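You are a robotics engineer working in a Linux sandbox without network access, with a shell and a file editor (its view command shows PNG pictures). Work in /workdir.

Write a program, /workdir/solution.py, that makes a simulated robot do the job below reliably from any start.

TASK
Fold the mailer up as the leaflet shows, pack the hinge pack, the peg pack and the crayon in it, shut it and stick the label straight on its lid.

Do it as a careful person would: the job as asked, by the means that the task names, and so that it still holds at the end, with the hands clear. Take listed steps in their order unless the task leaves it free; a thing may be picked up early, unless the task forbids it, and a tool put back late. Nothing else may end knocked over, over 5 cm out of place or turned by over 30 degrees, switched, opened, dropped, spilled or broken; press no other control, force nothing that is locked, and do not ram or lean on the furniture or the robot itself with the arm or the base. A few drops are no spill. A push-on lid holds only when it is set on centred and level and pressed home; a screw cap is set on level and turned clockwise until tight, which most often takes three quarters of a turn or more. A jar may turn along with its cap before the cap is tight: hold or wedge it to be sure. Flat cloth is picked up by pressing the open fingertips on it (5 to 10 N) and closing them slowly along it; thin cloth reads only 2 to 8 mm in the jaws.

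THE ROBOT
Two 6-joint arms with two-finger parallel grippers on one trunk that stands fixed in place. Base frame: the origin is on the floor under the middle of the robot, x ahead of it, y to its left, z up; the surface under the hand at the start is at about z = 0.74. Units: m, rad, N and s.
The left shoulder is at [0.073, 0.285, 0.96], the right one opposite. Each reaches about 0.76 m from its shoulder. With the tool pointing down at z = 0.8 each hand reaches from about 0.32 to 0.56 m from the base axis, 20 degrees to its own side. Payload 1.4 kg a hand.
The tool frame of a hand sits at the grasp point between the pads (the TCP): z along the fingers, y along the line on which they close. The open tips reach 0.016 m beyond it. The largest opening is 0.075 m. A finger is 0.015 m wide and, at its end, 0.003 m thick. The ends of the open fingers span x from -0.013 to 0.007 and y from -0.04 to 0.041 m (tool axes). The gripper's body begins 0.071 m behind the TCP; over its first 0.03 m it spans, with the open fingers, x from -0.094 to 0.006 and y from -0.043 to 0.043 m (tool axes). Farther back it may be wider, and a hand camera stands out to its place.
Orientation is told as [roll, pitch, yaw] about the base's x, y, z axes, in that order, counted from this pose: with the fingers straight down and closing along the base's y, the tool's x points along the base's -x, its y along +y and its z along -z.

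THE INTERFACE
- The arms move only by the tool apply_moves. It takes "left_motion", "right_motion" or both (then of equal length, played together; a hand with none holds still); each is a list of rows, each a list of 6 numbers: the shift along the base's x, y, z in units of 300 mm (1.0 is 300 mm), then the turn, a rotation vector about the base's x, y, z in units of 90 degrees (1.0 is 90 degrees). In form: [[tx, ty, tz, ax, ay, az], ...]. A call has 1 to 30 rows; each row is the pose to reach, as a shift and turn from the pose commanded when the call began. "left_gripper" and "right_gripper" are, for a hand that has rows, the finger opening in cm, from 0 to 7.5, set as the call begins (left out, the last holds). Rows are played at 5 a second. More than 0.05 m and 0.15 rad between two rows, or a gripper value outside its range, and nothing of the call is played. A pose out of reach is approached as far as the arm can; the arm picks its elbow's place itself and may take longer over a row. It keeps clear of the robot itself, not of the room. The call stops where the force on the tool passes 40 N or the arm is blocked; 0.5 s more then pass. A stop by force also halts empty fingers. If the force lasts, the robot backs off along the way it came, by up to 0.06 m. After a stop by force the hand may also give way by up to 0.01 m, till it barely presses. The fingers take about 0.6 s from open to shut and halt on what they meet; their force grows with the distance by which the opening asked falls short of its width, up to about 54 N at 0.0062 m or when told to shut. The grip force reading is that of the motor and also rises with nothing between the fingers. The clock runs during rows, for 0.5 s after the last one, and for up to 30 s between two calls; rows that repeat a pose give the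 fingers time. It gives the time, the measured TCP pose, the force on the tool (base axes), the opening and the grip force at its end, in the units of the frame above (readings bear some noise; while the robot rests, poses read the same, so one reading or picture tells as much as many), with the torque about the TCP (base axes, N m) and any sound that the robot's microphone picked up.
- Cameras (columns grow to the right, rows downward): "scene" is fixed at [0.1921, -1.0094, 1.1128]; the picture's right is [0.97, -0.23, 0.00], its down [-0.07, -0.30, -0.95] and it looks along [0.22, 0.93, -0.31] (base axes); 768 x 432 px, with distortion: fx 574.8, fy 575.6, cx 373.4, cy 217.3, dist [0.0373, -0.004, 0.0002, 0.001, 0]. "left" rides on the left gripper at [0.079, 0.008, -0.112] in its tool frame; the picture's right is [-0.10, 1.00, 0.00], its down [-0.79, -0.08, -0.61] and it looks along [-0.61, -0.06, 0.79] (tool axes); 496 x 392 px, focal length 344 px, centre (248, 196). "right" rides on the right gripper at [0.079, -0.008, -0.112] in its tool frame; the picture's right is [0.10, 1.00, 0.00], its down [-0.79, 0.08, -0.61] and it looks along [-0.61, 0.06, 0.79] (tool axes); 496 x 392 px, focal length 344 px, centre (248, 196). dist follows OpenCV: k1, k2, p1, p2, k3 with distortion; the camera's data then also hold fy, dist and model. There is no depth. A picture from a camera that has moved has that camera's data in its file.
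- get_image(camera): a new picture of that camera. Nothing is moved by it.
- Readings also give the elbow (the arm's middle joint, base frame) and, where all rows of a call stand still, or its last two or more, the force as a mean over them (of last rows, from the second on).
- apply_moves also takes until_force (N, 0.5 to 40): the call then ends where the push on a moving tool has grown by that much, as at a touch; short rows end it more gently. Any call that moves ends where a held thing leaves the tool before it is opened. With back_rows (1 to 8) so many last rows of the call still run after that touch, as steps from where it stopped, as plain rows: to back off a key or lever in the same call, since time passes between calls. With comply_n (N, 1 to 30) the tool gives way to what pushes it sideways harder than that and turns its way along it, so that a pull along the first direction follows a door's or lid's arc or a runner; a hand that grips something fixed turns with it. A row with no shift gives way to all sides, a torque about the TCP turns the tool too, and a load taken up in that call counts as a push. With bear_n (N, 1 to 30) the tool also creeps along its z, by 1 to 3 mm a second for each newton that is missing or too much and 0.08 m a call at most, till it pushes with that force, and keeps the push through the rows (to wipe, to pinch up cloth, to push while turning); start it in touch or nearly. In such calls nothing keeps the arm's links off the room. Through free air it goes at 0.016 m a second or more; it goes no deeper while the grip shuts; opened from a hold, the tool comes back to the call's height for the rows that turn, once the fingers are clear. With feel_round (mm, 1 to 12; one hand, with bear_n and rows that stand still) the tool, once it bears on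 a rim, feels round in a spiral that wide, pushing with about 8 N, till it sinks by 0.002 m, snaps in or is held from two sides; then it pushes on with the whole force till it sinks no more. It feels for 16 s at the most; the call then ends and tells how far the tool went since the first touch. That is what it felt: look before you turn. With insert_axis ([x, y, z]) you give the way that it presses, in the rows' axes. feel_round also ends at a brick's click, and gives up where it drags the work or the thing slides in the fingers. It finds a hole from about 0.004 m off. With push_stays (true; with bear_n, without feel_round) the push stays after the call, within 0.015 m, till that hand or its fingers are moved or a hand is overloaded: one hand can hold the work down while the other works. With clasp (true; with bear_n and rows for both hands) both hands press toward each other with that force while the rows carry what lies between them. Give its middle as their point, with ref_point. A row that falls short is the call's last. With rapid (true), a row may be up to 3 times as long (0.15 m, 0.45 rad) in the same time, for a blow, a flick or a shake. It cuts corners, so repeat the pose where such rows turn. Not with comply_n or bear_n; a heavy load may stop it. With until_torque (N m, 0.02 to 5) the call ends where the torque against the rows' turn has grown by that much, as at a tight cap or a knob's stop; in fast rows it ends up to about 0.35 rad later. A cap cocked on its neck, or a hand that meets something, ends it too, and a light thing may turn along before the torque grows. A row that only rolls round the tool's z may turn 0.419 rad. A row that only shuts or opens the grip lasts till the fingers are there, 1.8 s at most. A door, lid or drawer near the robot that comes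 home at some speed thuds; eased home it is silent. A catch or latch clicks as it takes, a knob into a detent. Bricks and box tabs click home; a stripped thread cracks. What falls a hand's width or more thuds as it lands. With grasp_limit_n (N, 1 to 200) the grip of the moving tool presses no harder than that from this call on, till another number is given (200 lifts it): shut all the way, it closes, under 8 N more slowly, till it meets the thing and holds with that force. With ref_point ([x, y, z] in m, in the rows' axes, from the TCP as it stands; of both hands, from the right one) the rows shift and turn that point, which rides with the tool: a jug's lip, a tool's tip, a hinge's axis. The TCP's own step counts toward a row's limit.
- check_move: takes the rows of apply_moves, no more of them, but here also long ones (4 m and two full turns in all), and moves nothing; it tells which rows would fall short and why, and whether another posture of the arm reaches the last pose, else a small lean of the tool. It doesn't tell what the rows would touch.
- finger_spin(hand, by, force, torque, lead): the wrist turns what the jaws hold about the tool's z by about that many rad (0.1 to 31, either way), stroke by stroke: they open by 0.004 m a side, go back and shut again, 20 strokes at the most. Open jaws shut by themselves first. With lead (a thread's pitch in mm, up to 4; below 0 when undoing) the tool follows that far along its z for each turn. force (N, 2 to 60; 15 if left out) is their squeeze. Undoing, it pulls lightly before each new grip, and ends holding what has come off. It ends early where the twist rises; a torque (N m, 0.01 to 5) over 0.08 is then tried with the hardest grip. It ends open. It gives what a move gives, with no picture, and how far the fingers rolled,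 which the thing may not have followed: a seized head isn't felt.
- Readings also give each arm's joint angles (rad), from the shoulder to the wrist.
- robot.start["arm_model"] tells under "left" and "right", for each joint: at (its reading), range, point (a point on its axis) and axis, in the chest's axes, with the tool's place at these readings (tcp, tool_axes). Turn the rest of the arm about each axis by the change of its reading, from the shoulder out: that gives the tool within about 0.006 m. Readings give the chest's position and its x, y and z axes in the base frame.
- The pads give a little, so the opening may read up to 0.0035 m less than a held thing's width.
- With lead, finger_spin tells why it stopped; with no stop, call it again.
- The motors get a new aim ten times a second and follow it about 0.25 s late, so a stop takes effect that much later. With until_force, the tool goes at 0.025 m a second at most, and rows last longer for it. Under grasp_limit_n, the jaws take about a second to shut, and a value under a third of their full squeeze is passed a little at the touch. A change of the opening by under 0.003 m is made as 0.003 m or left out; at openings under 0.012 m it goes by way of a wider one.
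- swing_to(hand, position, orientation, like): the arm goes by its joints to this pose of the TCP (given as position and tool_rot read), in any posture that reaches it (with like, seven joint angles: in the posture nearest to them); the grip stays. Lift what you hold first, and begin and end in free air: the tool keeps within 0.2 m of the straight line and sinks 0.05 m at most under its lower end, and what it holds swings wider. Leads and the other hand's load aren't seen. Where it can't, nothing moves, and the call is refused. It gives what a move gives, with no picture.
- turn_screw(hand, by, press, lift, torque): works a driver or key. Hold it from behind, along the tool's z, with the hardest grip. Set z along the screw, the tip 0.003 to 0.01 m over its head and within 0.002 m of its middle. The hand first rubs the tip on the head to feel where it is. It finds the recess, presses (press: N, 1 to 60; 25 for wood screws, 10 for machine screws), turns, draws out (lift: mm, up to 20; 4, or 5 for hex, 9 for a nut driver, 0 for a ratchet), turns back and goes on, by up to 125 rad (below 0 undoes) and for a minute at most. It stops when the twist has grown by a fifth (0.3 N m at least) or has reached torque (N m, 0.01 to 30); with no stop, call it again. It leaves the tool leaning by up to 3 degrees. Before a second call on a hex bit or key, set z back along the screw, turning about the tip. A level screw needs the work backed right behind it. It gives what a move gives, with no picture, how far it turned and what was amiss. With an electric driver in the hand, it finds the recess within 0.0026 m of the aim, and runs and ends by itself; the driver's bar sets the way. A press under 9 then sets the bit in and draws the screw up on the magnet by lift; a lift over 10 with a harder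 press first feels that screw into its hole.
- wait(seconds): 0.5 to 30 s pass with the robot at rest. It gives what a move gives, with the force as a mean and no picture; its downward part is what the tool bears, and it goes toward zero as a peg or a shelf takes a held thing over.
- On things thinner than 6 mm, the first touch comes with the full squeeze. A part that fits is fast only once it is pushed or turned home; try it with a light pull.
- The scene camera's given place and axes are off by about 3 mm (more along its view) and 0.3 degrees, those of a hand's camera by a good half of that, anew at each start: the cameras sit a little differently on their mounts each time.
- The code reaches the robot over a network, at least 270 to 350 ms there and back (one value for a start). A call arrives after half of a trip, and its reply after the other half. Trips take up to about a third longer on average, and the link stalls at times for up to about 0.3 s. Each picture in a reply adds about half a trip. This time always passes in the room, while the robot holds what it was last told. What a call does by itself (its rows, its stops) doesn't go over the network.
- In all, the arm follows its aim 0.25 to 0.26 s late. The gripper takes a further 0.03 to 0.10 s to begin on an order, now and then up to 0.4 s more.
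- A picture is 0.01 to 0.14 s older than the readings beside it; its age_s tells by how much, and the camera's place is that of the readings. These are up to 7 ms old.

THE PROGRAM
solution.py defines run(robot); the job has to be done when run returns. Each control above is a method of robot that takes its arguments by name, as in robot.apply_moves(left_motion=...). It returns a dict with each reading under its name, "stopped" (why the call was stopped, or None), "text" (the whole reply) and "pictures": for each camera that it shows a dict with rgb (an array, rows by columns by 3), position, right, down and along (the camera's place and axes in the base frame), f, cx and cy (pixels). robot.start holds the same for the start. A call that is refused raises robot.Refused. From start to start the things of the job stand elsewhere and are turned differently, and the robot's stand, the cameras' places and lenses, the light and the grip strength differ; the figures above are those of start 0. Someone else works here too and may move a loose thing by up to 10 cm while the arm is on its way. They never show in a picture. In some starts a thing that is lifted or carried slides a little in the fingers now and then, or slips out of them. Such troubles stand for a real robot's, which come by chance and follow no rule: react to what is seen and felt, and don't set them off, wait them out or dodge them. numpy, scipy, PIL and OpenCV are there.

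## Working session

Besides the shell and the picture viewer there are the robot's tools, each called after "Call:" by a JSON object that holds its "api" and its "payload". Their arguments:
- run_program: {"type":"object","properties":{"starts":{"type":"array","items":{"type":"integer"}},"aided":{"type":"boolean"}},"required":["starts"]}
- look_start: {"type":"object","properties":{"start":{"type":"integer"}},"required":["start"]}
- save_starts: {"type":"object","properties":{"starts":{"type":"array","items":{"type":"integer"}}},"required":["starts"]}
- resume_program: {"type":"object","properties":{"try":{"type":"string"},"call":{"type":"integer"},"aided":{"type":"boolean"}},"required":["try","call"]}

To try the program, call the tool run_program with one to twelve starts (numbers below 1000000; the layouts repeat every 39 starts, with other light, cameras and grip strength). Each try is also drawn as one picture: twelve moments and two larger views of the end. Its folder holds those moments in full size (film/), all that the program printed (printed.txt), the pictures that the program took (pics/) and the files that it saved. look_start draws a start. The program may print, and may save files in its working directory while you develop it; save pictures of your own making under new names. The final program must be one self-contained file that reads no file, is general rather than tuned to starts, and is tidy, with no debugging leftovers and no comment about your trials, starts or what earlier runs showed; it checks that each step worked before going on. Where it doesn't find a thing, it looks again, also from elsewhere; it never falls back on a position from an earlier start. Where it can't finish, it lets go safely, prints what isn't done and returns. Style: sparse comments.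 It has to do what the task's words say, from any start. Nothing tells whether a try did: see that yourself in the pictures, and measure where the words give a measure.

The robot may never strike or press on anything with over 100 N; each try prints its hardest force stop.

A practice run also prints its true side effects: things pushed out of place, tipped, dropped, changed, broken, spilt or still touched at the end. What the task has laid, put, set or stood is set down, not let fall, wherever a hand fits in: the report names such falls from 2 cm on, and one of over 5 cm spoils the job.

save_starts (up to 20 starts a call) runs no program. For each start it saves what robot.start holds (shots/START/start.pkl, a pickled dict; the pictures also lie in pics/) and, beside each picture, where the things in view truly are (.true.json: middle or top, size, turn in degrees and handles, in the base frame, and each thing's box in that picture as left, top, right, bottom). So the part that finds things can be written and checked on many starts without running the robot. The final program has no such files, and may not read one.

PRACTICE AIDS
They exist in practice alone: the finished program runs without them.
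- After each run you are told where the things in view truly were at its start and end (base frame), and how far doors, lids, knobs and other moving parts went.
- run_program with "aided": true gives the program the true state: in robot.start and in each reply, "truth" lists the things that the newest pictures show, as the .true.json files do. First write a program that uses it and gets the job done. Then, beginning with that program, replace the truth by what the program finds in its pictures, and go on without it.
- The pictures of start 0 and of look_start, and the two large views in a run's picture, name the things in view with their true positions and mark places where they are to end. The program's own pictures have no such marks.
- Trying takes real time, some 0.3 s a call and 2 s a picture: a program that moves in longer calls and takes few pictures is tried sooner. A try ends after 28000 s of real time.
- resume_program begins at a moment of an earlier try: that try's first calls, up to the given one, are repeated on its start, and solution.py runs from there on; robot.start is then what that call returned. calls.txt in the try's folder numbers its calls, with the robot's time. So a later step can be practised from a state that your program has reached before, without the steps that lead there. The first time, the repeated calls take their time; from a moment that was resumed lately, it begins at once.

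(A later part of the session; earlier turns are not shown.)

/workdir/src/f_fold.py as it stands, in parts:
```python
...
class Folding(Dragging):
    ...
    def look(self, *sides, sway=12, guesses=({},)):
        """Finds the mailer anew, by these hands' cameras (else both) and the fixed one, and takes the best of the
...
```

Call:
{"api": "run_program", "payload": {"starts": [170,171,179,185,187,191,174,158,173], "aided": false}}

```text
start 170: the program ran to its end; ended at 1096 s after 431 calls; force stops 0; side effects: none; picture: runs/070_start170/film.png
truly, at the start (base frame, m): mailer middle [0.353, 0.061, 0.741], turned -127.0 degrees; hinge pack middle [0.307, 0.307, 0.75], turned 53.0 degrees; mailer inside top [0.356, 0.058, 0.743], turned -127.0 degrees; peg pack middle [0.443, 0.38, 0.749], turned 101.0 degrees; crayon middle [0.327, -0.282, 0.749], turned 52.0 degrees; label middle [0.419, -0.262, 0.815], turned -86.0 degrees; mailer right inner wall middle [0.239, -0.093, 0.741], turned to 0.0 degrees (shut 90.0, open 0.0); mailer right wall top middle [0.258, -0.067, 0.741], turned to 0.0 degrees (shut 90.0, open 0.0); mailer right outer wall middle [0.277, -0.041, 0.741], turned to -0.0 degrees (shut 90.0, open 0.0); mailer right back ear middle [0.348, -0.083, 0.741], turned to 0.0 degrees (shut 90.0, open 0.0); mailer front wall middle [0.287, 0.11, 0.741], turned to 0.0 degrees (shut 90.0, open 0.0); mailer right front ear middle [0.217, 0.014, 0.741], turned to -0.0 degrees (shut 90.0, open 0.0); mailer left front ear middle [0.359, 0.205, 0.741], turned to -0.0 degrees (shut 90.0, open 0.0); mailer left outer wall middle [0.429, 0.163, 0.741], turned to -0.0 degrees (shut 90.0, open 0.0); mailer right lid wing middle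 [0.421, -0.125, 0.741], turned to 0.0 degrees (shut 90.0, open 0.0); mailer left wall top middle [0.449, 0.189, 0.741], turned to 0.0 degrees (shut 90.0, open 0.0)
truly, at the end (base frame, m): label middle [0.382, -0.009, 0.799], turned -91.0 degrees; label feeder middle [0.457, -0.259, 0.777], turned -86.0 degrees; mailer right wall top middle [0.383, -0.103, 0.8], turned to 82.8 degrees (shut 90.0, open 0.0); mailer right outer wall middle [0.382, -0.106, 0.771], turned to 89.6 degrees (shut 90.0, open 0.0); mailer left wall top middle [0.384, 0.087, 0.8], turned to 84.1 degrees (shut 90.0, open 0.0); mailer right inner wall middle [0.383, -0.099, 0.772], turned to 96.4 degrees (shut 90.0, open 0.0); mailer left outer wall middle [0.384, 0.091, 0.771], turned to 89.5 degrees (shut 90.0, open 0.0); mailer left inner wall middle [0.384, 0.084, 0.772], turned to 95.2 degrees (shut 90.0, open 0.0); mailer left lid wing middle [0.385, 0.074, 0.777], turned to 103.2 degrees (shut 90.0, open 0.0); mailer lid middle [0.384, -0.008, 0.797], turned to 91.5 degrees (shut 90.0, open 0.0); mailer front wall middle [0.329, -0.007, 0.77], turned to 89.4 degrees (shut 90.0, open 0.0); mailer tuck flap middle [0.332, -0.007, 0.769], turned to 88.1 degrees (shut 90.0, open 0.0); mailer back wall middle [0.437, -0.008, 0.771], turned to 91.0 degrees (shut 90.0, open 0.0)
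truly, parts that move: mailer right inner wall turns from 90 (shut) to 0 (open) degrees: 0 at the start, -1.4 to 112.4 on the way, 96.4 at the end; mailer right wall top turns from 90 (shut) to 0 (open) degrees: 0 at the start, -1.5 to 89.6 on the way, 82.8 at the end; mailer right outer wall turns from 90 (shut) to 0 (open) degrees: -0 at the start, -0.9 to 90.4 on the way, 89.6 at the end; mailer right back ear turns from 90 (shut) to 0 (open) degrees: 0 at the start, 0 to 166.1 on the way, 89.5 at the end; mailer front wall turns from 90 (shut) to 0 (open) degrees: 0 at the start, 0 to 145.4 on the way, 89.4 at the end; mailer right front ear turns from 90 (shut) to 0 (open) degrees: -0 at the start, -25.2 to 151.7 on the way, 89.5 at the end; mailer left front ear turns from 90 (shut) to 0 (open) degrees: -0 at the start, -25.2 to 150.8 on the way, 89.5 at the end; mailer left outer wall turns from 90 (shut) to 0 (open) degrees: -0 at the start, -0 to 90.4 on the way, 89.5 at the end
The label lies 3 mm from the middle of the lid, turned by 0 degrees.
The mailer is folded, packed, shut and labelled.

start 171: the program ran to its end; ended at 1139 s after 442 calls; force stops 1, the hardest at 48 N; side effects: none; picture: runs/070_start171/film.png
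truly, at the start (base frame, m): mailer middle [0.321, -0.134, 0.741], turned -56.0 degrees; hinge pack middle [0.264, 0.242, 0.75], turned -115.0 degrees; mailer inside top [0.324, -0.132, 0.743], turned -56.0 degrees; peg pack middle [0.325, 0.14, 0.749], turned 20.0 degrees; crayon middle [0.21, -0.445, 0.749], turned -103.0 degrees; label middle [0.338, -0.409, 0.815], turned -111.0 degrees; mailer left back ear middle [0.323, 0.01, 0.741], turned to 0.0 degrees (shut 90.0, open 0.0); mailer left wall top middle [0.232, -0.001, 0.741], turned to 0.0 degrees (shut 90.0, open 0.0); mailer left inner wall middle [0.215, 0.025, 0.741], turned to 0.0 degrees (shut 90.0, open 0.0); mailer left outer wall middle [0.25, -0.028, 0.741], turned to -0.0 degrees (shut 90.0, open 0.0); mailer right front ear middle [0.319, -0.278, 0.741], turned to -0.0 degrees (shut 90.0, open 0.0); mailer front wall middle [0.252, -0.18, 0.741], turned to 0.0 degrees (shut 90.0, open 0.0); mailer left lid wing middle [0.398, 0.048, 0.741], turned to 0.0 degrees (shut 90.0, open 0.0); label feeder middle [0.373, -0.423, 0.777], turned -111.0 degrees; mailer left front ear middle [0.187, -0.081, 0.741], turned to -0.0 degrees (shut 90.0, open 0.0); mailer right outer wall middle [0.391, -0.24, 0.741], turned to -0.0 degrees (shut 90.0, open 0.0)
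truly, at the end (base frame, m): label middle [0.39, -0.019, 0.799], turned -94.0 degrees; label feeder middle [0.373, -0.422, 0.777], turned -111.0 degrees; mailer right wall top middle [0.384, -0.114, 0.8], turned to 80.3 degrees (shut 90.0, open 0.0); mailer right outer wall middle [0.383, -0.117, 0.771], turned to 89.6 degrees (shut 90.0, open 0.0); mailer right inner wall middle [0.384, -0.11, 0.772], turned to 98.9 degrees (shut 90.0, open 0.0); mailer left wall top middle [0.396, 0.076, 0.8], turned to 88.2 degrees (shut 90.0, open 0.0); mailer left outer wall middle [0.397, 0.079, 0.771], turned to 89.5 degrees (shut 90.0, open 0.0); mailer left inner wall middle [0.396, 0.072, 0.771], turned to 91.1 degrees (shut 90.0, open 0.0); mailer left lid wing middle [0.396, 0.063, 0.777], turned to 103.2 degrees (shut 90.0, open 0.0); mailer lid middle [0.391, -0.019, 0.797], turned to 91.5 degrees (shut 90.0, open 0.0); mailer front wall middle [0.336, -0.015, 0.77], turned to 89.3 degrees (shut 90.0, open 0.0); mailer tuck flap middle [0.339, -0.016, 0.769], turned to 88.1 degrees (shut 90.0, open 0.0); mailer back wall middle [0.443, -0.023, 0.771], turned to 91.0 degrees (shut 90.0, open 0.0)
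truly, parts that move: mailer left back ear turns from 90 (shut) to 0 (open) degrees: 0 at the start, 0 to 158.6 on the way, 89.5 at the end; mailer left wall top turns from 90 (shut) to 0 (open) degrees: 0 at the start, -0.1 to 98.1 on the way, 88.2 at the end; mailer left inner wall turns from 90 (shut) to 0 (open) degrees: 0 at the start, 0 to 108.4 on the way, 91.1 at the end; mailer left outer wall turns from 90 (shut) to 0 (open) degrees: -0 at the start, -0.2 to 90.4 on the way, 89.5 at the end; mailer right front ear turns from 90 (shut) to 0 (open) degrees: -0 at the start, -21.8 to 151.7 on the way, 89.5 at the end; mailer front wall turns from 90 (shut) to 0 (open) degrees: 0 at the start, 0 to 144.3 on the way, 89.3 at the end; mailer left lid wing turns from 90 (shut) to 0 (open) degrees: 0 at the start, 0 to 172 on the way, 103.2 at the end; mailer left front ear turns from 90 (shut) to 0 (open) degrees: -0 at the start, -21.8 to 150.7 on the way, 89.5 at the end
The label lies 0 mm from the middle of the lid, turned by 0 degrees.
The mailer is folded, packed, shut and labelled.

start 179: the program ran to its end; ended at 1012 s after 399 calls; force stops 0; side effects: none; picture: runs/070_start179/film.png
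truly, at the start (base frame, m): mailer middle [0.405, -0.021, 0.741], turned -126.0 degrees; hinge pack middle [0.334, 0.247, 0.75], turned 30.0 degrees; mailer inside top [0.408, -0.023, 0.743], turned -126.0 degrees; peg pack middle [0.451, 0.278, 0.749], turned 98.0 degrees; crayon middle [0.322, -0.263, 0.749], turned 59.0 degrees; label middle [0.401, -0.376, 0.815], turned -86.0 degrees; mailer left front ear middle [0.408, 0.123, 0.741], turned to -0.0 degrees (shut 90.0, open 0.0); mailer front wall middle [0.338, 0.028, 0.741], turned to 0.0 degrees (shut 90.0, open 0.0); mailer left outer wall middle [0.479, 0.083, 0.741], turned to -0.0 degrees (shut 90.0, open 0.0); mailer left wall top middle [0.498, 0.109, 0.741], turned to 0.0 degrees (shut 90.0, open 0.0); mailer right inner wall middle [0.293, -0.176, 0.741], turned to 0.0 degrees (shut 90.0, open 0.0); mailer right wall top middle [0.312, -0.151, 0.741], turned to 0.0 degrees (shut 90.0, open 0.0); mailer left inner wall middle [0.517, 0.135, 0.741], turned to 0.0 degrees (shut 90.0, open 0.0); mailer right outer wall middle [0.331, -0.124, 0.741], turned to -0.0 degrees (shut 90.0, open 0.0); mailer right front ear middle [0.27, -0.069, 0.741], turned to -0.0 degrees (shut 90.0, open 0.0); mailer right back ear middle [0.402, -0.165, 0.741], turned to 0.0 degrees (shut 90.0, open 0.0)
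truly, at the end (base frame, m): label middle [0.428, 0.014, 0.799], turned -84.0 degrees; label feeder middle [0.439, -0.373, 0.777], turned -86.0 degrees; mailer left wall top middle [0.417, 0.108, 0.8], turned to 90.4 degrees (shut 90.0, open 0.0); mailer left outer wall middle [0.417, 0.112, 0.771], turned to 89.5 degrees (shut 90.0, open 0.0); mailer left inner wall middle [0.417, 0.105, 0.771], turned to 88.9 degrees (shut 90.0, open 0.0); mailer left lid wing middle [0.419, 0.095, 0.777], turned to 103.3 degrees (shut 90.0, open 0.0); mailer right wall top middle [0.436, -0.081, 0.8], turned to 82.9 degrees (shut 90.0, open 0.0); mailer right outer wall middle [0.436, -0.084, 0.771], turned to 89.6 degrees (shut 90.0, open 0.0); mailer right inner wall middle [0.435, -0.077, 0.772], turned to 96.3 degrees (shut 90.0, open 0.0); mailer right lid wing middle [0.435, -0.068, 0.776], turned to 103.2 degrees (shut 90.0, open 0.0); mailer front wall middle [0.372, 0.008, 0.77], turned to 89.4 degrees (shut 90.0, open 0.0); mailer lid middle [0.427, 0.014, 0.797], turned to 91.5 degrees (shut 90.0, open 0.0); mailer tuck flap middle [0.375, 0.009, 0.769], turned to 88.0 degrees (shut 90.0, open 0.0); mailer back wall middle [0.479, 0.019, 0.771], turned to 91.0 degrees (shut 90.0, open 0.0)
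truly, parts that move: mailer left front ear turns from 90 (shut) to 0 (open) degrees: -0 at the start, -16.6 to 151 on the way, 89.5 at the end; mailer front wall turns from 90 (shut) to 0 (open) degrees: 0 at the start, 0 to 142.3 on the way, 89.4 at the end; mailer left outer wall turns from 90 (shut) to 0 (open) degrees: -0 at the start, -0.6 to 90.4 on the way, 89.5 at the end; mailer left wall top turns from 90 (shut) to 0 (open) degrees: 0 at the start, -1.2 to 98.1 on the way, 90.4 at the end; mailer right inner wall turns from 90 (shut) to 0 (open) degrees: 0 at the start, -2.1 to 112 on the way, 96.3 at the end; mailer right wall top turns from 90 (shut) to 0 (open) degrees: 0 at the start, -2.1 to 94.2 on the way, 82.9 at the end; mailer left inner wall turns from 90 (shut) to 0 (open) degrees: 0 at the start, -1.2 to 108.2 on the way, 88.9 at the end; mailer right outer wall turns from 90 (shut) to 0 (open) degrees: -0 at the start, -0.2 to 90.4 on the way, 89.6 at the end
The label lies 1 mm from the middle of the lid, turned by 0 degrees.
The mailer is folded, packed, shut and labelled.

start 185: the program ran to its end; ended at 1183 s after 464 calls; force stops 0; side effects: none; picture: runs/070_start185/film.png
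truly, at the start (base frame, m): mailer middle [0.456, -0.049, 0.741], turned -20.0 degrees; hinge pack middle [0.348, 0.269, 0.75], turned -30.0 degrees; mailer inside top [0.458, -0.045, 0.743], turned -20.0 degrees; peg pack middle [0.275, 0.143, 0.749], turned -36.0 degrees; crayon middle [0.3, -0.317, 0.749], turned -105.0 degrees; label middle [0.387, -0.312, 0.815], turned -113.0 degrees; mailer left back ear middle [0.373, 0.069, 0.741], turned to 0.0 degrees (shut 90.0, open 0.0); mailer left wall top middle [0.306, 0.006, 0.741], turned to 0.0 degrees (shut 90.0, open 0.0); mailer left inner wall middle [0.276, 0.017, 0.741], turned to 0.0 degrees (shut 90.0, open 0.0); mailer left outer wall middle [0.336, -0.005, 0.741], turned to -0.0 degrees (shut 90.0, open 0.0); mailer left lid wing middle [0.411, 0.143, 0.741], turned to 0.0 degrees (shut 90.0, open 0.0); label feeder middle [0.422, -0.327, 0.777], turned -113.0 degrees; mailer left front ear middle [0.317, -0.085, 0.741], turned to -0.0 degrees (shut 90.0, open 0.0); mailer back wall middle [0.485, 0.029, 0.741], turned to -0.0 degrees (shut 90.0, open 0.0); mailer lid middle [0.513, 0.106, 0.741], turned to -0.0 degrees (shut 90.0, open 0.0); mailer front wall middle [0.428, -0.126, 0.741], turned to 0.0 degrees (shut 90.0, open 0.0)
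truly, at the end (base frame, m): label middle [0.425, 0.011, 0.799], turned -81.0 degrees; label feeder middle [0.422, -0.327, 0.777], turned -113.0 degrees; mailer left wall top middle [0.407, 0.105, 0.8], turned to 84.2 degrees (shut 90.0, open 0.0); mailer left outer wall middle [0.406, 0.108, 0.771], turned to 89.5 degrees (shut 90.0, open 0.0); mailer left inner wall middle [0.407, 0.101, 0.772], turned to 95.1 degrees (shut 90.0, open 0.0); mailer left lid wing middle [0.41, 0.092, 0.777], turned to 103.3 degrees (shut 90.0, open 0.0); mailer right wall top middle [0.444, -0.082, 0.8], turned to 86.5 degrees (shut 90.0, open 0.0); mailer right outer wall middle [0.444, -0.085, 0.771], turned to 89.5 degrees (shut 90.0, open 0.0); mailer right inner wall middle [0.443, -0.078, 0.771], turned to 92.8 degrees (shut 90.0, open 0.0); mailer right lid wing middle [0.442, -0.069, 0.776], turned to 102.9 degrees (shut 90.0, open 0.0); mailer front wall middle [0.372, 0.001, 0.77], turned to 89.4 degrees (shut 90.0, open 0.0); mailer lid middle [0.426, 0.012, 0.797], turned to 91.5 degrees (shut 90.0, open 0.0); mailer tuck flap middle [0.375, 0.002, 0.769], turned to 88.0 degrees (shut 90.0, open 0.0); mailer back wall middle [0.478, 0.022, 0.771], turned to 91.0 degrees (shut 90.0, open 0.0)
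truly, parts that move: mailer left back ear turns from 90 (shut) to 0 (open) degrees: 0 at the start, 0 to 160.5 on the way, 89.5 at the end; mailer left wall top turns from 90 (shut) to 0 (open) degrees: 0 at the start, -0.3 to 98.1 on the way, 84.2 at the end; mailer left inner wall turns from 90 (shut) to 0 (open) degrees: 0 at the start, -0.3 to 107.8 on the way, 95.1 at the end; mailer left outer wall turns from 90 (shut) to 0 (open) degrees: -0 at the start, -0.2 to 90.4 on the way, 89.5 at the end; mailer left lid wing turns from 90 (shut) to 0 (open) degrees: 0 at the start, 0 to 172 on the way, 103.3 at the end; mailer left front ear turns from 90 (shut) to 0 (open) degrees: -0 at the start, -18.5 to 151.3 on the way, 89.5 at the end; mailer back wall turns from 90 (shut) to 0 (open) degrees: -0 at the start, -0.1 to 91.3 on the way, 91 at the end; mailer lid turns from 90 (shut) to 0 (open) degrees: -0 at the start, -6.3 to 91.5 on the way, 91.5 at the end
The label lies 1 mm from the middle of the lid, turned by 2 degrees.
The mailer is folded, packed, shut and labelled.

start 187: the program ran to its end; ended at 1146 s after 443 calls; force stops 0; side effects: none; picture: runs/070_start187/film.png
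truly, at the start (base frame, m): mailer middle [0.362, 0.093, 0.741], turned -90.0 degrees; hinge pack middle [0.317, 0.399, 0.75], turned 27.0 degrees; mailer inside top [0.366, 0.093, 0.743], turned -90.0 degrees; peg pack middle [0.412, 0.36, 0.749], turned 44.0 degrees; crayon middle [0.213, -0.189, 0.749], turned 113.0 degrees; label middle [0.297, -0.285, 0.815], turned -111.0 degrees; mailer right inner wall middle [0.361, -0.099, 0.741], turned to 0.0 degrees (shut 90.0, open 0.0); mailer right wall top middle [0.361, -0.067, 0.741], turned to 0.0 degrees (shut 90.0, open 0.0); mailer right outer wall middle [0.361, -0.035, 0.741], turned to -0.0 degrees (shut 90.0, open 0.0); mailer right front ear middle [0.28, -0.025, 0.741], turned to -0.0 degrees (shut 90.0, open 0.0); mailer right back ear middle [0.443, -0.026, 0.741], turned to 0.0 degrees (shut 90.0, open 0.0); mailer left front ear middle [0.282, 0.212, 0.741], turned to -0.0 degrees (shut 90.0, open 0.0); label feeder middle [0.332, -0.298, 0.777], turned -111.0 degrees; mailer left wall top middle [0.364, 0.253, 0.741], turned to 0.0 degrees (shut 90.0, open 0.0); mailer left inner wall middle [0.364, 0.284, 0.741], turned to 0.0 degrees (shut 90.0, open 0.0); mailer left outer wall middle [0.363, 0.22, 0.741], turned to -0.0 degrees (shut 90.0, open 0.0)
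truly, at the end (base frame, m): label middle [0.424, 0.007, 0.799], turned -80.0 degrees; label feeder middle [0.332, -0.298, 0.777], turned -111.0 degrees; mailer left wall top middle [0.408, 0.101, 0.799], turned to 92.8 degrees (shut 90.0, open 0.0); mailer left outer wall middle [0.407, 0.104, 0.771], turned to 89.5 degrees (shut 90.0, open 0.0); mailer left inner wall middle [0.408, 0.097, 0.771], turned to 86.4 degrees (shut 90.0, open 0.0); mailer right wall top middle [0.44, -0.086, 0.8], turned to 79.7 degrees (shut 90.0, open 0.0); mailer left lid wing middle [0.411, 0.088, 0.777], turned to 103.3 degrees (shut 90.0, open 0.0); mailer right outer wall middle [0.441, -0.09, 0.771], turned to 89.6 degrees (shut 90.0, open 0.0); mailer right inner wall middle [0.439, -0.083, 0.772], turned to 99.5 degrees (shut 90.0, open 0.0); mailer right lid wing middle [0.439, -0.074, 0.776], turned to 102.9 degrees (shut 90.0, open 0.0); mailer front wall middle [0.37, -0.002, 0.77], turned to 89.4 degrees (shut 90.0, open 0.0); mailer tuck flap middle [0.373, -0.001, 0.769], turned to 88.0 degrees (shut 90.0, open 0.0); mailer lid middle [0.424, 0.007, 0.797], turned to 91.5 degrees (shut 90.0, open 0.0); mailer back wall middle [0.477, 0.016, 0.771], turned to 91.0 degrees (shut 90.0, open 0.0)
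truly, parts that move: mailer right inner wall turns from 90 (shut) to 0 (open) degrees: 0 at the start, -2.6 to 109 on the way, 99.5 at the end; mailer right wall top turns from 90 (shut) to 0 (open) degrees: 0 at the start, -2.6 to 94.5 on the way, 79.7 at the end; mailer right outer wall turns from 90 (shut) to 0 (open) degrees: -0 at the start, -0.6 to 90.4 on the way, 89.6 at the end; mailer right front ear turns from 90 (shut) to 0 (open) degrees: -0 at the start, -17.8 to 151.6 on the way, 89.5 at the end; mailer right back ear turns from 90 (shut) to 0 (open) degrees: 0 at the start, 0 to 163 on the way, 89.5 at the end; mailer left front ear turns from 90 (shut) to 0 (open) degrees: -0 at the start, -17.8 to 151.5 on the way, 89.5 at the end; mailer left wall top turns from 90 (shut) to 0 (open) degrees: 0 at the start, -0.1 to 98 on the way, 92.8 at the end; mailer left inner wall turns from 90 (shut) to 0 (open) degrees: 0 at the start, 0 to 106.3 on the way, 86.4 at the end
The label lies 1 mm from the middle of the lid, turned by 0 degrees.
The mailer is folded, packed, shut and labelled.

start 191: the program ran to its end; ended at 1074 s after 422 calls; force stops 0; side effects: none; picture: runs/070_start191/film.png
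truly, at the start (base frame, m): mailer middle [0.42, 0.058, 0.741], turned -78.0 degrees; hinge pack middle [0.644, 0.244, 0.75], turned 109.0 degrees; mailer inside top [0.424, 0.059, 0.743], turned -78.0 degrees; peg pack middle [0.467, 0.325, 0.749], turned -14.0 degrees; crayon middle [0.402, -0.195, 0.749], turned 172.0 degrees; label middle [0.473, -0.316, 0.815], turned -95.0 degrees; mailer left wall top middle [0.388, 0.214, 0.741], turned to 0.0 degrees (shut 90.0, open 0.0); mailer left inner wall middle [0.381, 0.245, 0.741], turned to 0.0 degrees (shut 90.0, open 0.0); mailer left outer wall middle [0.394, 0.183, 0.741], turned to -0.0 degrees (shut 90.0, open 0.0); mailer left front ear middle [0.316, 0.157, 0.741], turned to -0.0 degrees (shut 90.0, open 0.0); mailer left back ear middle [0.476, 0.191, 0.741], turned to 0.0 degrees (shut 90.0, open 0.0); mailer front wall middle [0.339, 0.041, 0.741], turned to 0.0 degrees (shut 90.0, open 0.0); mailer left lid wing middle [0.56, 0.198, 0.741], turned to 0.0 degrees (shut 90.0, open 0.0); mailer back wall middle [0.502, 0.075, 0.741], turned to -0.0 degrees (shut 90.0, open 0.0); mailer lid middle [0.581, 0.091, 0.741], turned to -0.0 degrees (shut 90.0, open 0.0); label feeder middle [0.511, -0.319, 0.777], turned -95.0 degrees
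truly, at the end (base frame, m): label middle [0.421, 0.014, 0.799], turned -80.0 degrees; label feeder middle [0.511, -0.319, 0.777], turned -95.0 degrees; mailer left wall top middle [0.402, 0.108, 0.8], turned to 90.4 degrees (shut 90.0, open 0.0); mailer left outer wall middle [0.401, 0.111, 0.771], turned to 89.5 degrees (shut 90.0, open 0.0); mailer left inner wall middle [0.403, 0.104, 0.771], turned to 88.9 degrees (shut 90.0, open 0.0); mailer left lid wing middle [0.405, 0.095, 0.777], turned to 103.3 degrees (shut 90.0, open 0.0); mailer right wall top middle [0.439, -0.079, 0.8], turned to 86.1 degrees (shut 90.0, open 0.0); mailer right outer wall middle [0.44, -0.082, 0.771], turned to 89.5 degrees (shut 90.0, open 0.0); mailer right inner wall middle [0.439, -0.075, 0.771], turned to 93.2 degrees (shut 90.0, open 0.0); mailer right lid wing middle [0.438, -0.066, 0.777], turned to 103.2 degrees (shut 90.0, open 0.0); mailer front wall middle [0.367, 0.003, 0.77], turned to 89.4 degrees (shut 90.0, open 0.0); mailer tuck flap middle [0.37, 0.004, 0.769], turned to 88.0 degrees (shut 90.0, open 0.0); mailer lid middle [0.421, 0.014, 0.797], turned to 91.5 degrees (shut 90.0, open 0.0); mailer back wall middle [0.473, 0.025, 0.771], turned to 91.0 degrees (shut 90.0, open 0.0)
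truly, parts that move: mailer left wall top turns from 90 (shut) to 0 (open) degrees: 0 at the start, -0.8 to 98.1 on the way, 90.4 at the end; mailer left inner wall turns from 90 (shut) to 0 (open) degrees: 0 at the start, -0.7 to 99.8 on the way, 88.9 at the end; mailer left outer wall turns from 90 (shut) to 0 (open) degrees: -0 at the start, -0.5 to 90.4 on the way, 89.5 at the end; mailer left front ear turns from 90 (shut) to 0 (open) degrees: -0 at the start, -28.8 to 151.5 on the way, 89.5 at the end; mailer left back ear turns from 90 (shut) to 0 (open) degrees: 0 at the start, 0 to 165.5 on the way, 89.5 at the end; mailer front wall turns from 90 (shut) to 0 (open) degrees: 0 at the start, 0 to 147.2 on the way, 89.4 at the end; mailer left lid wing turns from 90 (shut) to 0 (open) degrees: 0 at the start, 0 to 172 on the way, 103.3 at the end; mailer back wall turns from 90 (shut) to 0 (open) degrees: -0 at the start, -0 to 91.3 on the way, 91 at the end
The label lies 1 mm from the middle of the lid, turned by 1 degrees.
The mailer is folded, packed, shut and labelled.

start 174: the program ran to its end; ended at 1081 s after 413 calls; force stops 0; side effects: none; picture: runs/070_start174/film.png
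truly, at the start (base frame, m): mailer middle [0.384, -0.123, 0.741], turned 99.0 degrees; hinge pack middle [0.292, 0.186, 0.75], turned -142.0 degrees; mailer inside top [0.38, -0.124, 0.743], turned 99.0 degrees; peg pack middle [0.527, 0.182, 0.749], turned 8.0 degrees; crayon middle [0.329, -0.394, 0.749], turned -124.0 degrees; label middle [0.518, -0.46, 0.815], turned -56.0 degrees; mailer left back ear middle [0.321, -0.253, 0.741], turned to 0.0 degrees (shut 90.0, open 0.0); mailer right back ear middle [0.285, -0.018, 0.741], turned to 0.0 degrees (shut 90.0, open 0.0); mailer right wall top middle [0.36, 0.035, 0.741], turned to 0.0 degrees (shut 90.0, open 0.0); mailer right inner wall middle [0.355, 0.066, 0.741], turned to 0.0 degrees (shut 90.0, open 0.0); mailer right outer wall middle [0.365, 0.003, 0.741], turned to -0.0 degrees (shut 90.0, open 0.0); mailer left outer wall middle [0.403, -0.249, 0.741], turned to -0.0 degrees (shut 90.0, open 0.0); mailer left lid wing middle [0.237, -0.255, 0.741], turned to 0.0 degrees (shut 90.0, open 0.0); mailer right lid wing middle [0.205, -0.041, 0.741], turned to 0.0 degrees (shut 90.0, open 0.0); mailer left wall top middle [0.408, -0.281, 0.741], turned to 0.0 degrees (shut 90.0, open 0.0); mailer back wall middle [0.302, -0.136, 0.741], turned to -0.0 degrees (shut 90.0, open 0.0)
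truly, at the end (base frame, m): label middle [0.422, -0.01, 0.799], turned -90.0 degrees; mailer right wall top middle [0.424, -0.105, 0.8], turned to 83.2 degrees (shut 90.0, open 0.0); mailer right outer wall middle [0.424, -0.109, 0.771], turned to 89.6 degrees (shut 90.0, open 0.0); mailer right inner wall middle [0.424, -0.101, 0.772], turned to 96.1 degrees (shut 90.0, open 0.0); mailer left wall top middle [0.421, 0.085, 0.799], turned to 90.7 degrees (shut 90.0, open 0.0); label feeder middle [0.549, -0.439, 0.777], turned -56.0 degrees; mailer left outer wall middle [0.421, 0.089, 0.771], turned to 89.5 degrees (shut 90.0, open 0.0); mailer left inner wall middle [0.421, 0.081, 0.771], turned to 88.6 degrees (shut 90.0, open 0.0); mailer left lid wing middle [0.422, 0.072, 0.777], turned to 103.2 degrees (shut 90.0, open 0.0); mailer front wall middle [0.368, -0.011, 0.77], turned to 89.4 degrees (shut 90.0, open 0.0); mailer tuck flap middle [0.371, -0.011, 0.769], turned to 88.1 degrees (shut 90.0, open 0.0); mailer lid middle [0.423, -0.01, 0.797], turned to 91.5 degrees (shut 90.0, open 0.0); mailer back wall middle [0.476, -0.009, 0.771], turned to 91.0 degrees (shut 90.0, open 0.0)
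truly, parts that move: mailer left back ear turns from 90 (shut) to 0 (open) degrees: 0 at the start, 0 to 157.2 on the way, 89.5 at the end; mailer right back ear turns from 90 (shut) to 0 (open) degrees: 0 at the start, 0 to 163.4 on the way, 89.5 at the end; mailer right wall top turns from 90 (shut) to 0 (open) degrees: 0 at the start, -0.5 to 92.5 on the way, 83.2 at the end; mailer right inner wall turns from 90 (shut) to 0 (open) degrees: 0 at the start, -0.4 to 107.9 on the way, 96.1 at the end; mailer right outer wall turns from 90 (shut) to 0 (open) degrees: -0 at the start, -1.2 to 90.4 on the way, 89.6 at the end; mailer left outer wall turns from 90 (shut) to 0 (open) degrees: -0 at the start, -0.6 to 90.4 on the way, 89.5 at the end; mailer left lid wing turns from 90 (shut) to 0 (open) degrees: 0 at the start, 0 to 172 on the way, 103.2 at the end; mailer right lid wing turns from 90 (shut) to 0 (open) degrees: 0 at the start, 0 to 172 on the way, 102.8 at the end
The label lies 1 mm from the middle of the lid, turned by 1 degrees.
The mailer is folded, packed, shut and labelled.

start 158: the program ran to its end; ended at 937 s after 372 calls; force stops 0; side effects: none; picture: runs/070_start158/film.png
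truly, at the start (base frame, m): mailer middle [0.389, -0.03, 0.741], turned -104.0 degrees; hinge pack middle [0.38, 0.305, 0.75], turned 112.0 degrees; mailer inside top [0.393, -0.031, 0.743], turned -104.0 degrees; peg pack middle [0.476, 0.317, 0.749], turned -131.0 degrees; crayon middle [0.445, -0.416, 0.749], turned -100.0 degrees; label middle [0.551, -0.255, 0.815], turned -122.0 degrees; mailer left front ear middle [0.338, 0.105, 0.741], turned to -0.0 degrees (shut 90.0, open 0.0); mailer left outer wall middle [0.419, 0.094, 0.741], turned to -0.0 degrees (shut 90.0, open 0.0); mailer left wall top middle [0.427, 0.126, 0.741], turned to 0.0 degrees (shut 90.0, open 0.0); mailer right front ear middle [0.281, -0.125, 0.741], turned to -0.0 degrees (shut 90.0, open 0.0); mailer left inner wall middle [0.435, 0.156, 0.741], turned to 0.0 degrees (shut 90.0, open 0.0); mailer front wall middle [0.309, -0.01, 0.741], turned to 0.0 degrees (shut 90.0, open 0.0); mailer right wall top middle [0.351, -0.185, 0.741], turned to 0.0 degrees (shut 90.0, open 0.0); mailer right outer wall middle [0.359, -0.153, 0.741], turned to -0.0 degrees (shut 90.0, open 0.0); mailer right inner wall middle [0.343, -0.216, 0.741], turned to 0.0 degrees (shut 90.0, open 0.0); mailer right back ear middle [0.44, -0.164, 0.741], turned to 0.0 degrees (shut 90.0, open 0.0)
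truly, at the end (base frame, m): label middle [0.414, -0.004, 0.799], turned -83.0 degrees; mailer left wall top middle [0.403, 0.09, 0.799], turned to 91.8 degrees (shut 90.0, open 0.0); mailer right wall top middle [0.424, -0.099, 0.8], turned to 83.2 degrees (shut 90.0, open 0.0); mailer left outer wall middle [0.402, 0.094, 0.771], turned to 89.5 degrees (shut 90.0, open 0.0); mailer left inner wall middle [0.403, 0.087, 0.771], turned to 87.5 degrees (shut 90.0, open 0.0); mailer left lid wing middle [0.405, 0.077, 0.777], turned to 103.3 degrees (shut 90.0, open 0.0); mailer right outer wall middle [0.424, -0.102, 0.771], turned to 89.6 degrees (shut 90.0, open 0.0); mailer right inner wall middle [0.424, -0.095, 0.772], turned to 96.0 degrees (shut 90.0, open 0.0); label feeder middle [0.583, -0.275, 0.777], turned -122.0 degrees; mailer front wall middle [0.359, -0.01, 0.77], turned to 89.4 degrees (shut 90.0, open 0.0); mailer tuck flap middle [0.362, -0.01, 0.769], turned to 88.0 degrees (shut 90.0, open 0.0); mailer lid middle [0.414, -0.004, 0.797], turned to 91.5 degrees (shut 90.0, open 0.0); mailer back wall middle [0.467, 0.002, 0.771], turned to 91.0 degrees (shut 90.0, open 0.0)
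truly, parts that move: mailer left front ear turns from 90 (shut) to 0 (open) degrees: -0 at the start, -21.6 to 151.4 on the way, 89.5 at the end; mailer left outer wall turns from 90 (shut) to 0 (open) degrees: -0 at the start, -0.4 to 90.4 on the way, 89.5 at the end; mailer left wall top turns from 90 (shut) to 0 (open) degrees: 0 at the start, -0.3 to 98.1 on the way, 91.8 at the end; mailer right front ear turns from 90 (shut) to 0 (open) degrees: -0 at the start, -21.6 to 151.7 on the way, 89.5 at the end; mailer left inner wall turns from 90 (shut) to 0 (open) degrees: 0 at the start, -0.3 to 108.3 on the way, 87.5 at the end; mailer front wall turns from 90 (shut) to 0 (open) degrees: 0 at the start, 0 to 144.1 on the way, 89.4 at the end; mailer right wall top turns from 90 (shut) to 0 (open) degrees: 0 at the start, -1.5 to 97 on the way, 83.2 at the end; mailer right outer wall turns from 90 (shut) to 0 (open) degrees: -0 at the start, -1.1 to 90.4 on the way, 89.6 at the end
The label lies 0 mm from the middle of the lid, turned by 0 degrees.
The mailer is folded, packed, shut and labelled.

start 173: the program ran to its end; ended at 997 s after 390 calls; force stops 0; side effects: none; picture: runs/070_start173/film.png
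truly, at the start (base frame, m): mailer middle [0.446, 0.004, 0.741], turned -105.0 degrees; hinge pack middle [0.426, 0.274, 0.75], turned -18.0 degrees; mailer inside top [0.45, 0.003, 0.743], turned -105.0 degrees; peg pack middle [0.4, 0.37, 0.749], turned 104.0 degrees; crayon middle [0.347, -0.35, 0.749], turned 40.0 degrees; label middle [0.458, -0.352, 0.815], turned -121.0 degrees; mailer left front ear middle [0.397, 0.139, 0.741], turned to -0.0 degrees (shut 90.0, open 0.0); mailer front wall middle [0.366, 0.025, 0.741], turned to 0.0 degrees (shut 90.0, open 0.0); mailer left outer wall middle [0.479, 0.127, 0.741], turned to -0.0 degrees (shut 90.0, open 0.0); mailer left wall top middle [0.487, 0.158, 0.741], turned to 0.0 degrees (shut 90.0, open 0.0); mailer right front ear middle [0.337, -0.091, 0.741], turned to -0.0 degrees (shut 90.0, open 0.0); mailer left inner wall middle [0.495, 0.189, 0.741], turned to 0.0 degrees (shut 90.0, open 0.0); mailer right inner wall middle [0.398, -0.182, 0.741], turned to 0.0 degrees (shut 90.0, open 0.0); mailer right wall top middle [0.406, -0.151, 0.741], turned to 0.0 degrees (shut 90.0, open 0.0); mailer right outer wall middle [0.414, -0.12, 0.741], turned to -0.0 degrees (shut 90.0, open 0.0); mailer left back ear middle [0.555, 0.098, 0.741], turned to 0.0 degrees (shut 90.0, open 0.0)
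truly, at the end (base frame, m): label middle [0.429, -0.003, 0.799], turned -81.0 degrees; label feeder middle [0.49, -0.372, 0.777], turned -121.0 degrees; mailer left wall top middle [0.414, 0.092, 0.8], turned to 85.6 degrees (shut 90.0, open 0.0); mailer left outer wall middle [0.414, 0.095, 0.771], turned to 89.5 degrees (shut 90.0, open 0.0); mailer left inner wall middle [0.415, 0.088, 0.772], turned to 93.7 degrees (shut 90.0, open 0.0); mailer right wall top middle [0.443, -0.096, 0.8], turned to 87.6 degrees (shut 90.0, open 0.0); mailer left lid wing middle [0.417, 0.079, 0.777], turned to 103.2 degrees (shut 90.0, open 0.0); mailer right outer wall middle [0.443, -0.1, 0.771], turned to 89.5 degrees (shut 90.0, open 0.0); mailer right inner wall middle [0.442, -0.092, 0.771], turned to 91.7 degrees (shut 90.0, open 0.0); mailer right lid wing middle [0.441, -0.083, 0.776], turned to 102.9 degrees (shut 90.0, open 0.0); mailer front wall middle [0.375, -0.01, 0.77], turned to 89.4 degrees (shut 90.0, open 0.0); mailer tuck flap middle [0.378, -0.01, 0.769], turned to 88.0 degrees (shut 90.0, open 0.0); mailer lid middle [0.429, -0.002, 0.797], turned to 91.5 degrees (shut 90.0, open 0.0); mailer back wall middle [0.481, 0.006, 0.771], turned to 91.0 degrees (shut 90.0, open 0.0)
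truly, parts that move: mailer left front ear turns from 90 (shut) to 0 (open) degrees: -0 at the start, -23.1 to 151.9 on the way, 89.5 at the end; mailer front wall turns from 90 (shut) to 0 (open) degrees: 0 at the start, 0 to 144.6 on the way, 89.4 at the end; mailer left outer wall turns from 90 (shut) to 0 (open) degrees: -0 at the start, -0.4 to 90.4 on the way, 89.5 at the end; mailer left wall top turns from 90 (shut) to 0 (open) degrees: 0 at the start, -0.4 to 98.1 on the way, 85.6 at the end; mailer right front ear turns from 90 (shut) to 0 (open) degrees: -0 at the start, -23.1 to 151.5 on the way, 89.5 at the end; mailer left inner wall turns from 90 (shut) to 0 (open) degrees: 0 at the start, -0.4 to 109.3 on the way, 93.7 at the end; mailer right inner wall turns from 90 (shut) to 0 (open) degrees: 0 at the start, -1.5 to 111.9 on the way, 91.7 at the end; mailer right wall top turns from 90 (shut) to 0 (open) degrees: 0 at the start, -1.6 to 97.1 on the way, 87.6 at the end
The label lies 2 mm from the middle of the lid, turned by 1 degrees.
The mailer is folded, packed, shut and labelled.
```

```bash
cd /workdir && cp solution.py v/final_070.py && cp -r src v/src_070; ls runs/070_start171 | head; head -5 runs/070_start171/calls.txt; grep -n -i "stop\|limit" runs/070_start171/calls.txt | head; ls runs/070_start171/pics | grep png | tail -42 | tr '\n' ' '
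```

```text
calls.txt
film
film.png
pics
printed.txt
solution.py
1 0.3 s get_image
2 4.6 s apply_moves
3 5.0 s get_image
4 5.5 s get_image
5 8.2 s apply_moves
303_scene.png 310_left.png 311_scene.png 337_left.png 338_scene.png 344_left.png 345_right.png 346_scene.png 349_left.png 357_left.png 359_left.png 360_right.png 361_scene.png 364_left.png 372_left.png 374_left.png 375_right.png 376_scene.png 379_right.png 388_right.png 390_right.png 399_right.png 401_left.png 402_right.png 403_scene.png 419_right.png 420_scene.png 436_left.png 437_right.png 438_scene.png 443_left.png 444_right.png 445_scene.png 448_right.png 450_right.png 457_right.png 458_scene.png 460_left.png 462_left.png 464_left.png 479_left.png 480_left.png 
```

```bash
cd /workdir && cat > /tmp/inbox.py <<'E'
import sys,glob,os,cv2,numpy as np
# per try: the left picture of the last two-hand look before the wings, and the last left picture
rows=[]
for run in sorted(sum([glob.glob(f'/workdir/runs/{a}*') for a in sys.argv[1:]],[])):
    P=sorted(os.path.basename(p)[:-4] for p in glob.glob(run+'/pics/*.png')); n=[int(p[:3]) for p in P]; c=[p[4] for p in P]
    # the look(1) between wings and tuck is the last (right, scene) pair followed by a (left,right,scene) triple
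    trip=[i for i in range(len(P)-2) if c[i:i+3]==['l','r','s'] and n[i+2]-n[i]==2]
    pair=[i for i in range(1,len(P)-4) if c[i:i+2]==['r','s'] and n[i+1]-n[i]==1 and n[i]-n[i-1]>8 and i+2 in trip and n[i+2]-n[i]<30]
    i=max(t for t in trip if t<pair[-1])
    ims=[cv2.resize(cv2.imread(f'{run}/pics/{p}.png'),(248,196),interpolation=cv2.INTER_AREA) for p in (P[i],P[-1])]
    im=np.vstack(ims); cv2.putText(im,run.split('start')[-1],(4,16),0,.6,(0,0,255),2); rows.append(im)
while len(rows)%5: rows.append(rows[0]*0)
cv2.imwrite('/workdir/v/m.png',np.vstack([np.hstack(rows[i:i+5]) for i in range(0,len(rows),5)]))
E
python /tmp/inbox.py 070; grep -n "swing" runs/070_start171/calls.txt | tr '\n' ' '; ls runs/070_start171/pics | grep png | head -60 | tr '\n' ' '
```

```text
44:44 107.2 s swing_to 45:45 108.2 s swing_to 251:251 680.4 s swing_to 252:252 681.5 s swing_to 286:286 755.5 s swing_to 287:287 756.5 s swing_to 416:416 1067.4 s swing_to 417:417 1068.4 s swing_to 000_left.png 000_right.png 000_scene.png 001_scene.png 003_left.png 004_right.png 007_left.png 008_right.png 011_left.png 012_right.png 014_left.png 015_right.png 018_left.png 019_right.png 021_left.png 022_right.png 025_left.png 026_right.png 029_left.png 030_right.png 031_scene.png 035_left.png 048_left.png 059_left.png 062_left.png 073_left.png 075_right.png 076_scene.png 085_left.png 086_right.png 087_scene.png 096_left.png 097_right.png 098_scene.png 101_left.png 102_right.png 104_left.png 105_right.png 107_left.png 108_right.png 110_scene.png 124_left.png 125_right.png 126_scene.png 136_left.png 137_right.png 138_scene.png 150_left.png 151_right.png 152_scene.png 162_left.png 163_right.png 164_scene.png 183_left.png 184_right.png 185_scene.png 192_left.png 193_right.png 194_scene.png 201_left.png Traceback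 (most recent call last):
  File "/tmp/inbox.py", line 9, in <module>
    i=max(t for t in trip if t<pair[-1])
  File "/tmp/inbox.py", line 9, in <genexpr>
    i=max(t for t in trip if t<pair[-1])
                               ~~~~^^^^
IndexError: list index out of range
```

View /workdir/v/m.png

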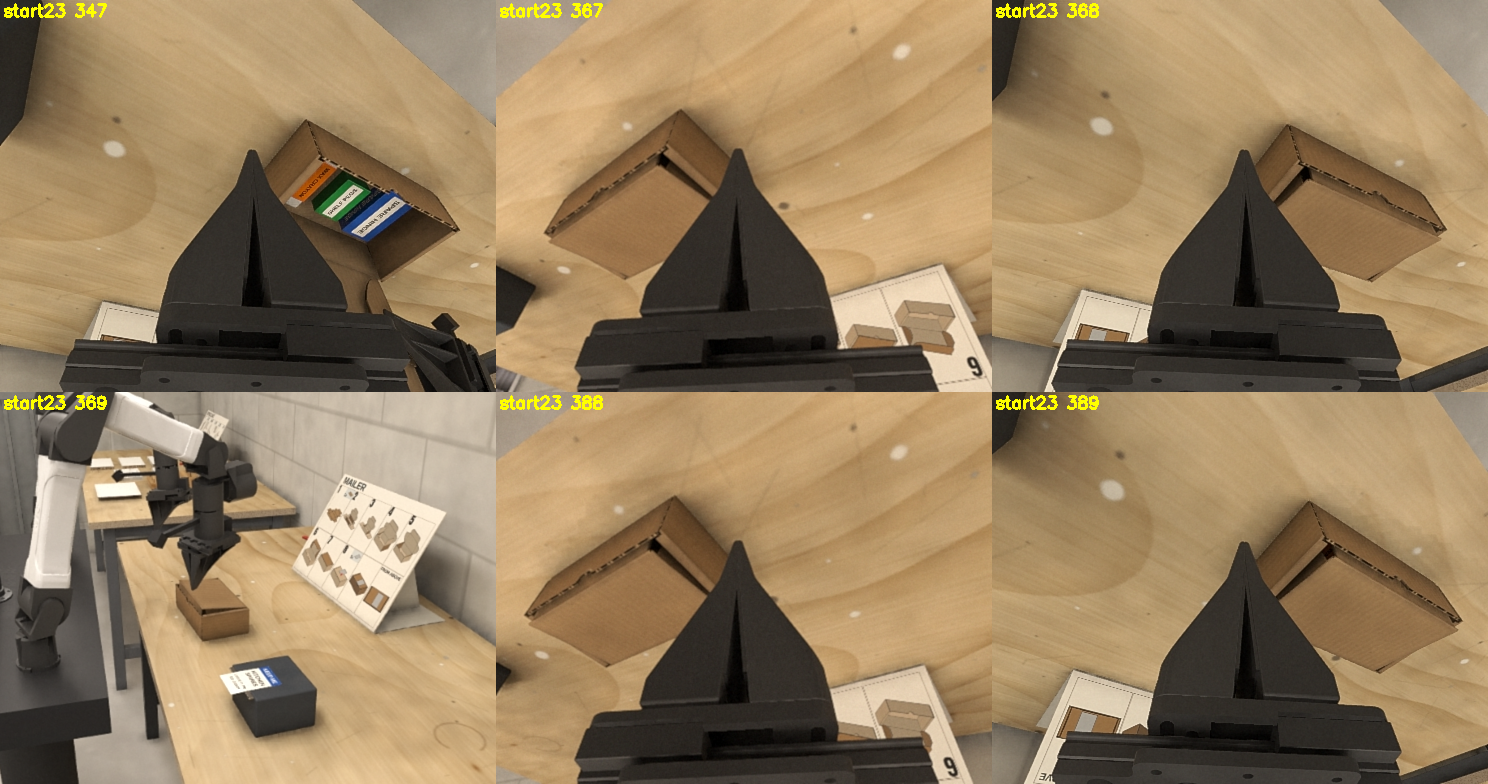

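```bash
cd /workdir && cat > /tmp/inbox.py <<'E'
import sys,glob,os,cv2,re,numpy as np
rows=[]
for run in sorted(sum([glob.glob(f'/workdir/runs/{a}*') for a in sys.argv[1:]],[])):
    P=sorted(os.path.basename(p)[:-4] for p in glob.glob(run+'/pics/*.png')); c=''.join(p[4] for p in P)
    i=[m.start() for m in re.finditer('(?=lrsrslrs)',c)][-1]+3
    ims=[cv2.resize(cv2.imread(f'{run}/pics/{p}.png'),(298,235),interpolation=cv2.INTER_AREA) for p in (P[i],P[-1])]
    im=np.vstack(ims); cv2.putText(im,run.split('start')[-1],(4,16),0,.6,(0,0,255),2); rows.append(im)
while len(rows)%5: rows.append(rows[0]*0)
cv2.imwrite('/workdir/v/inbox.png',np.vstack([np.hstack(rows[i:i+5]) for i in range(0,len(rows),5)]))
E
python /tmp/inbox.py 070 && sed -n 28,52p runs/070_start171/calls.txt | tr '\n' ';'; cat runs/070_start171/printed.txt
```

```text
28 72.6 s apply_moves;29 72.9 s get_image;30 74.6 s apply_moves;31 76.2 s apply_moves;32 79.3 s apply_moves;33 80.3 s apply_moves;34 86.0 s apply_moves;35 87.8 s apply_moves;36 90.2 s apply_moves;37 95.2 s apply_moves;38 95.5 s get_image;39 97.2 s apply_moves;40 98.9 s apply_moves;41 101.9 s apply_moves;42 103.0 s apply_moves;43 106.2 s apply_moves;44 107.2 s swing_to;45 108.2 s swing_to;46 112.3 s apply_moves;47 112.7 s get_image;48 116.3 s apply_moves;49 116.7 s get_image;50 118.3 s apply_moves;51 120.1 s apply_moves;52 123.2 s apply_moves;The label lies 0 mm from the middle of the lid, turned by 0 degrees.
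The mailer is folded, packed, shut and labelled.
```

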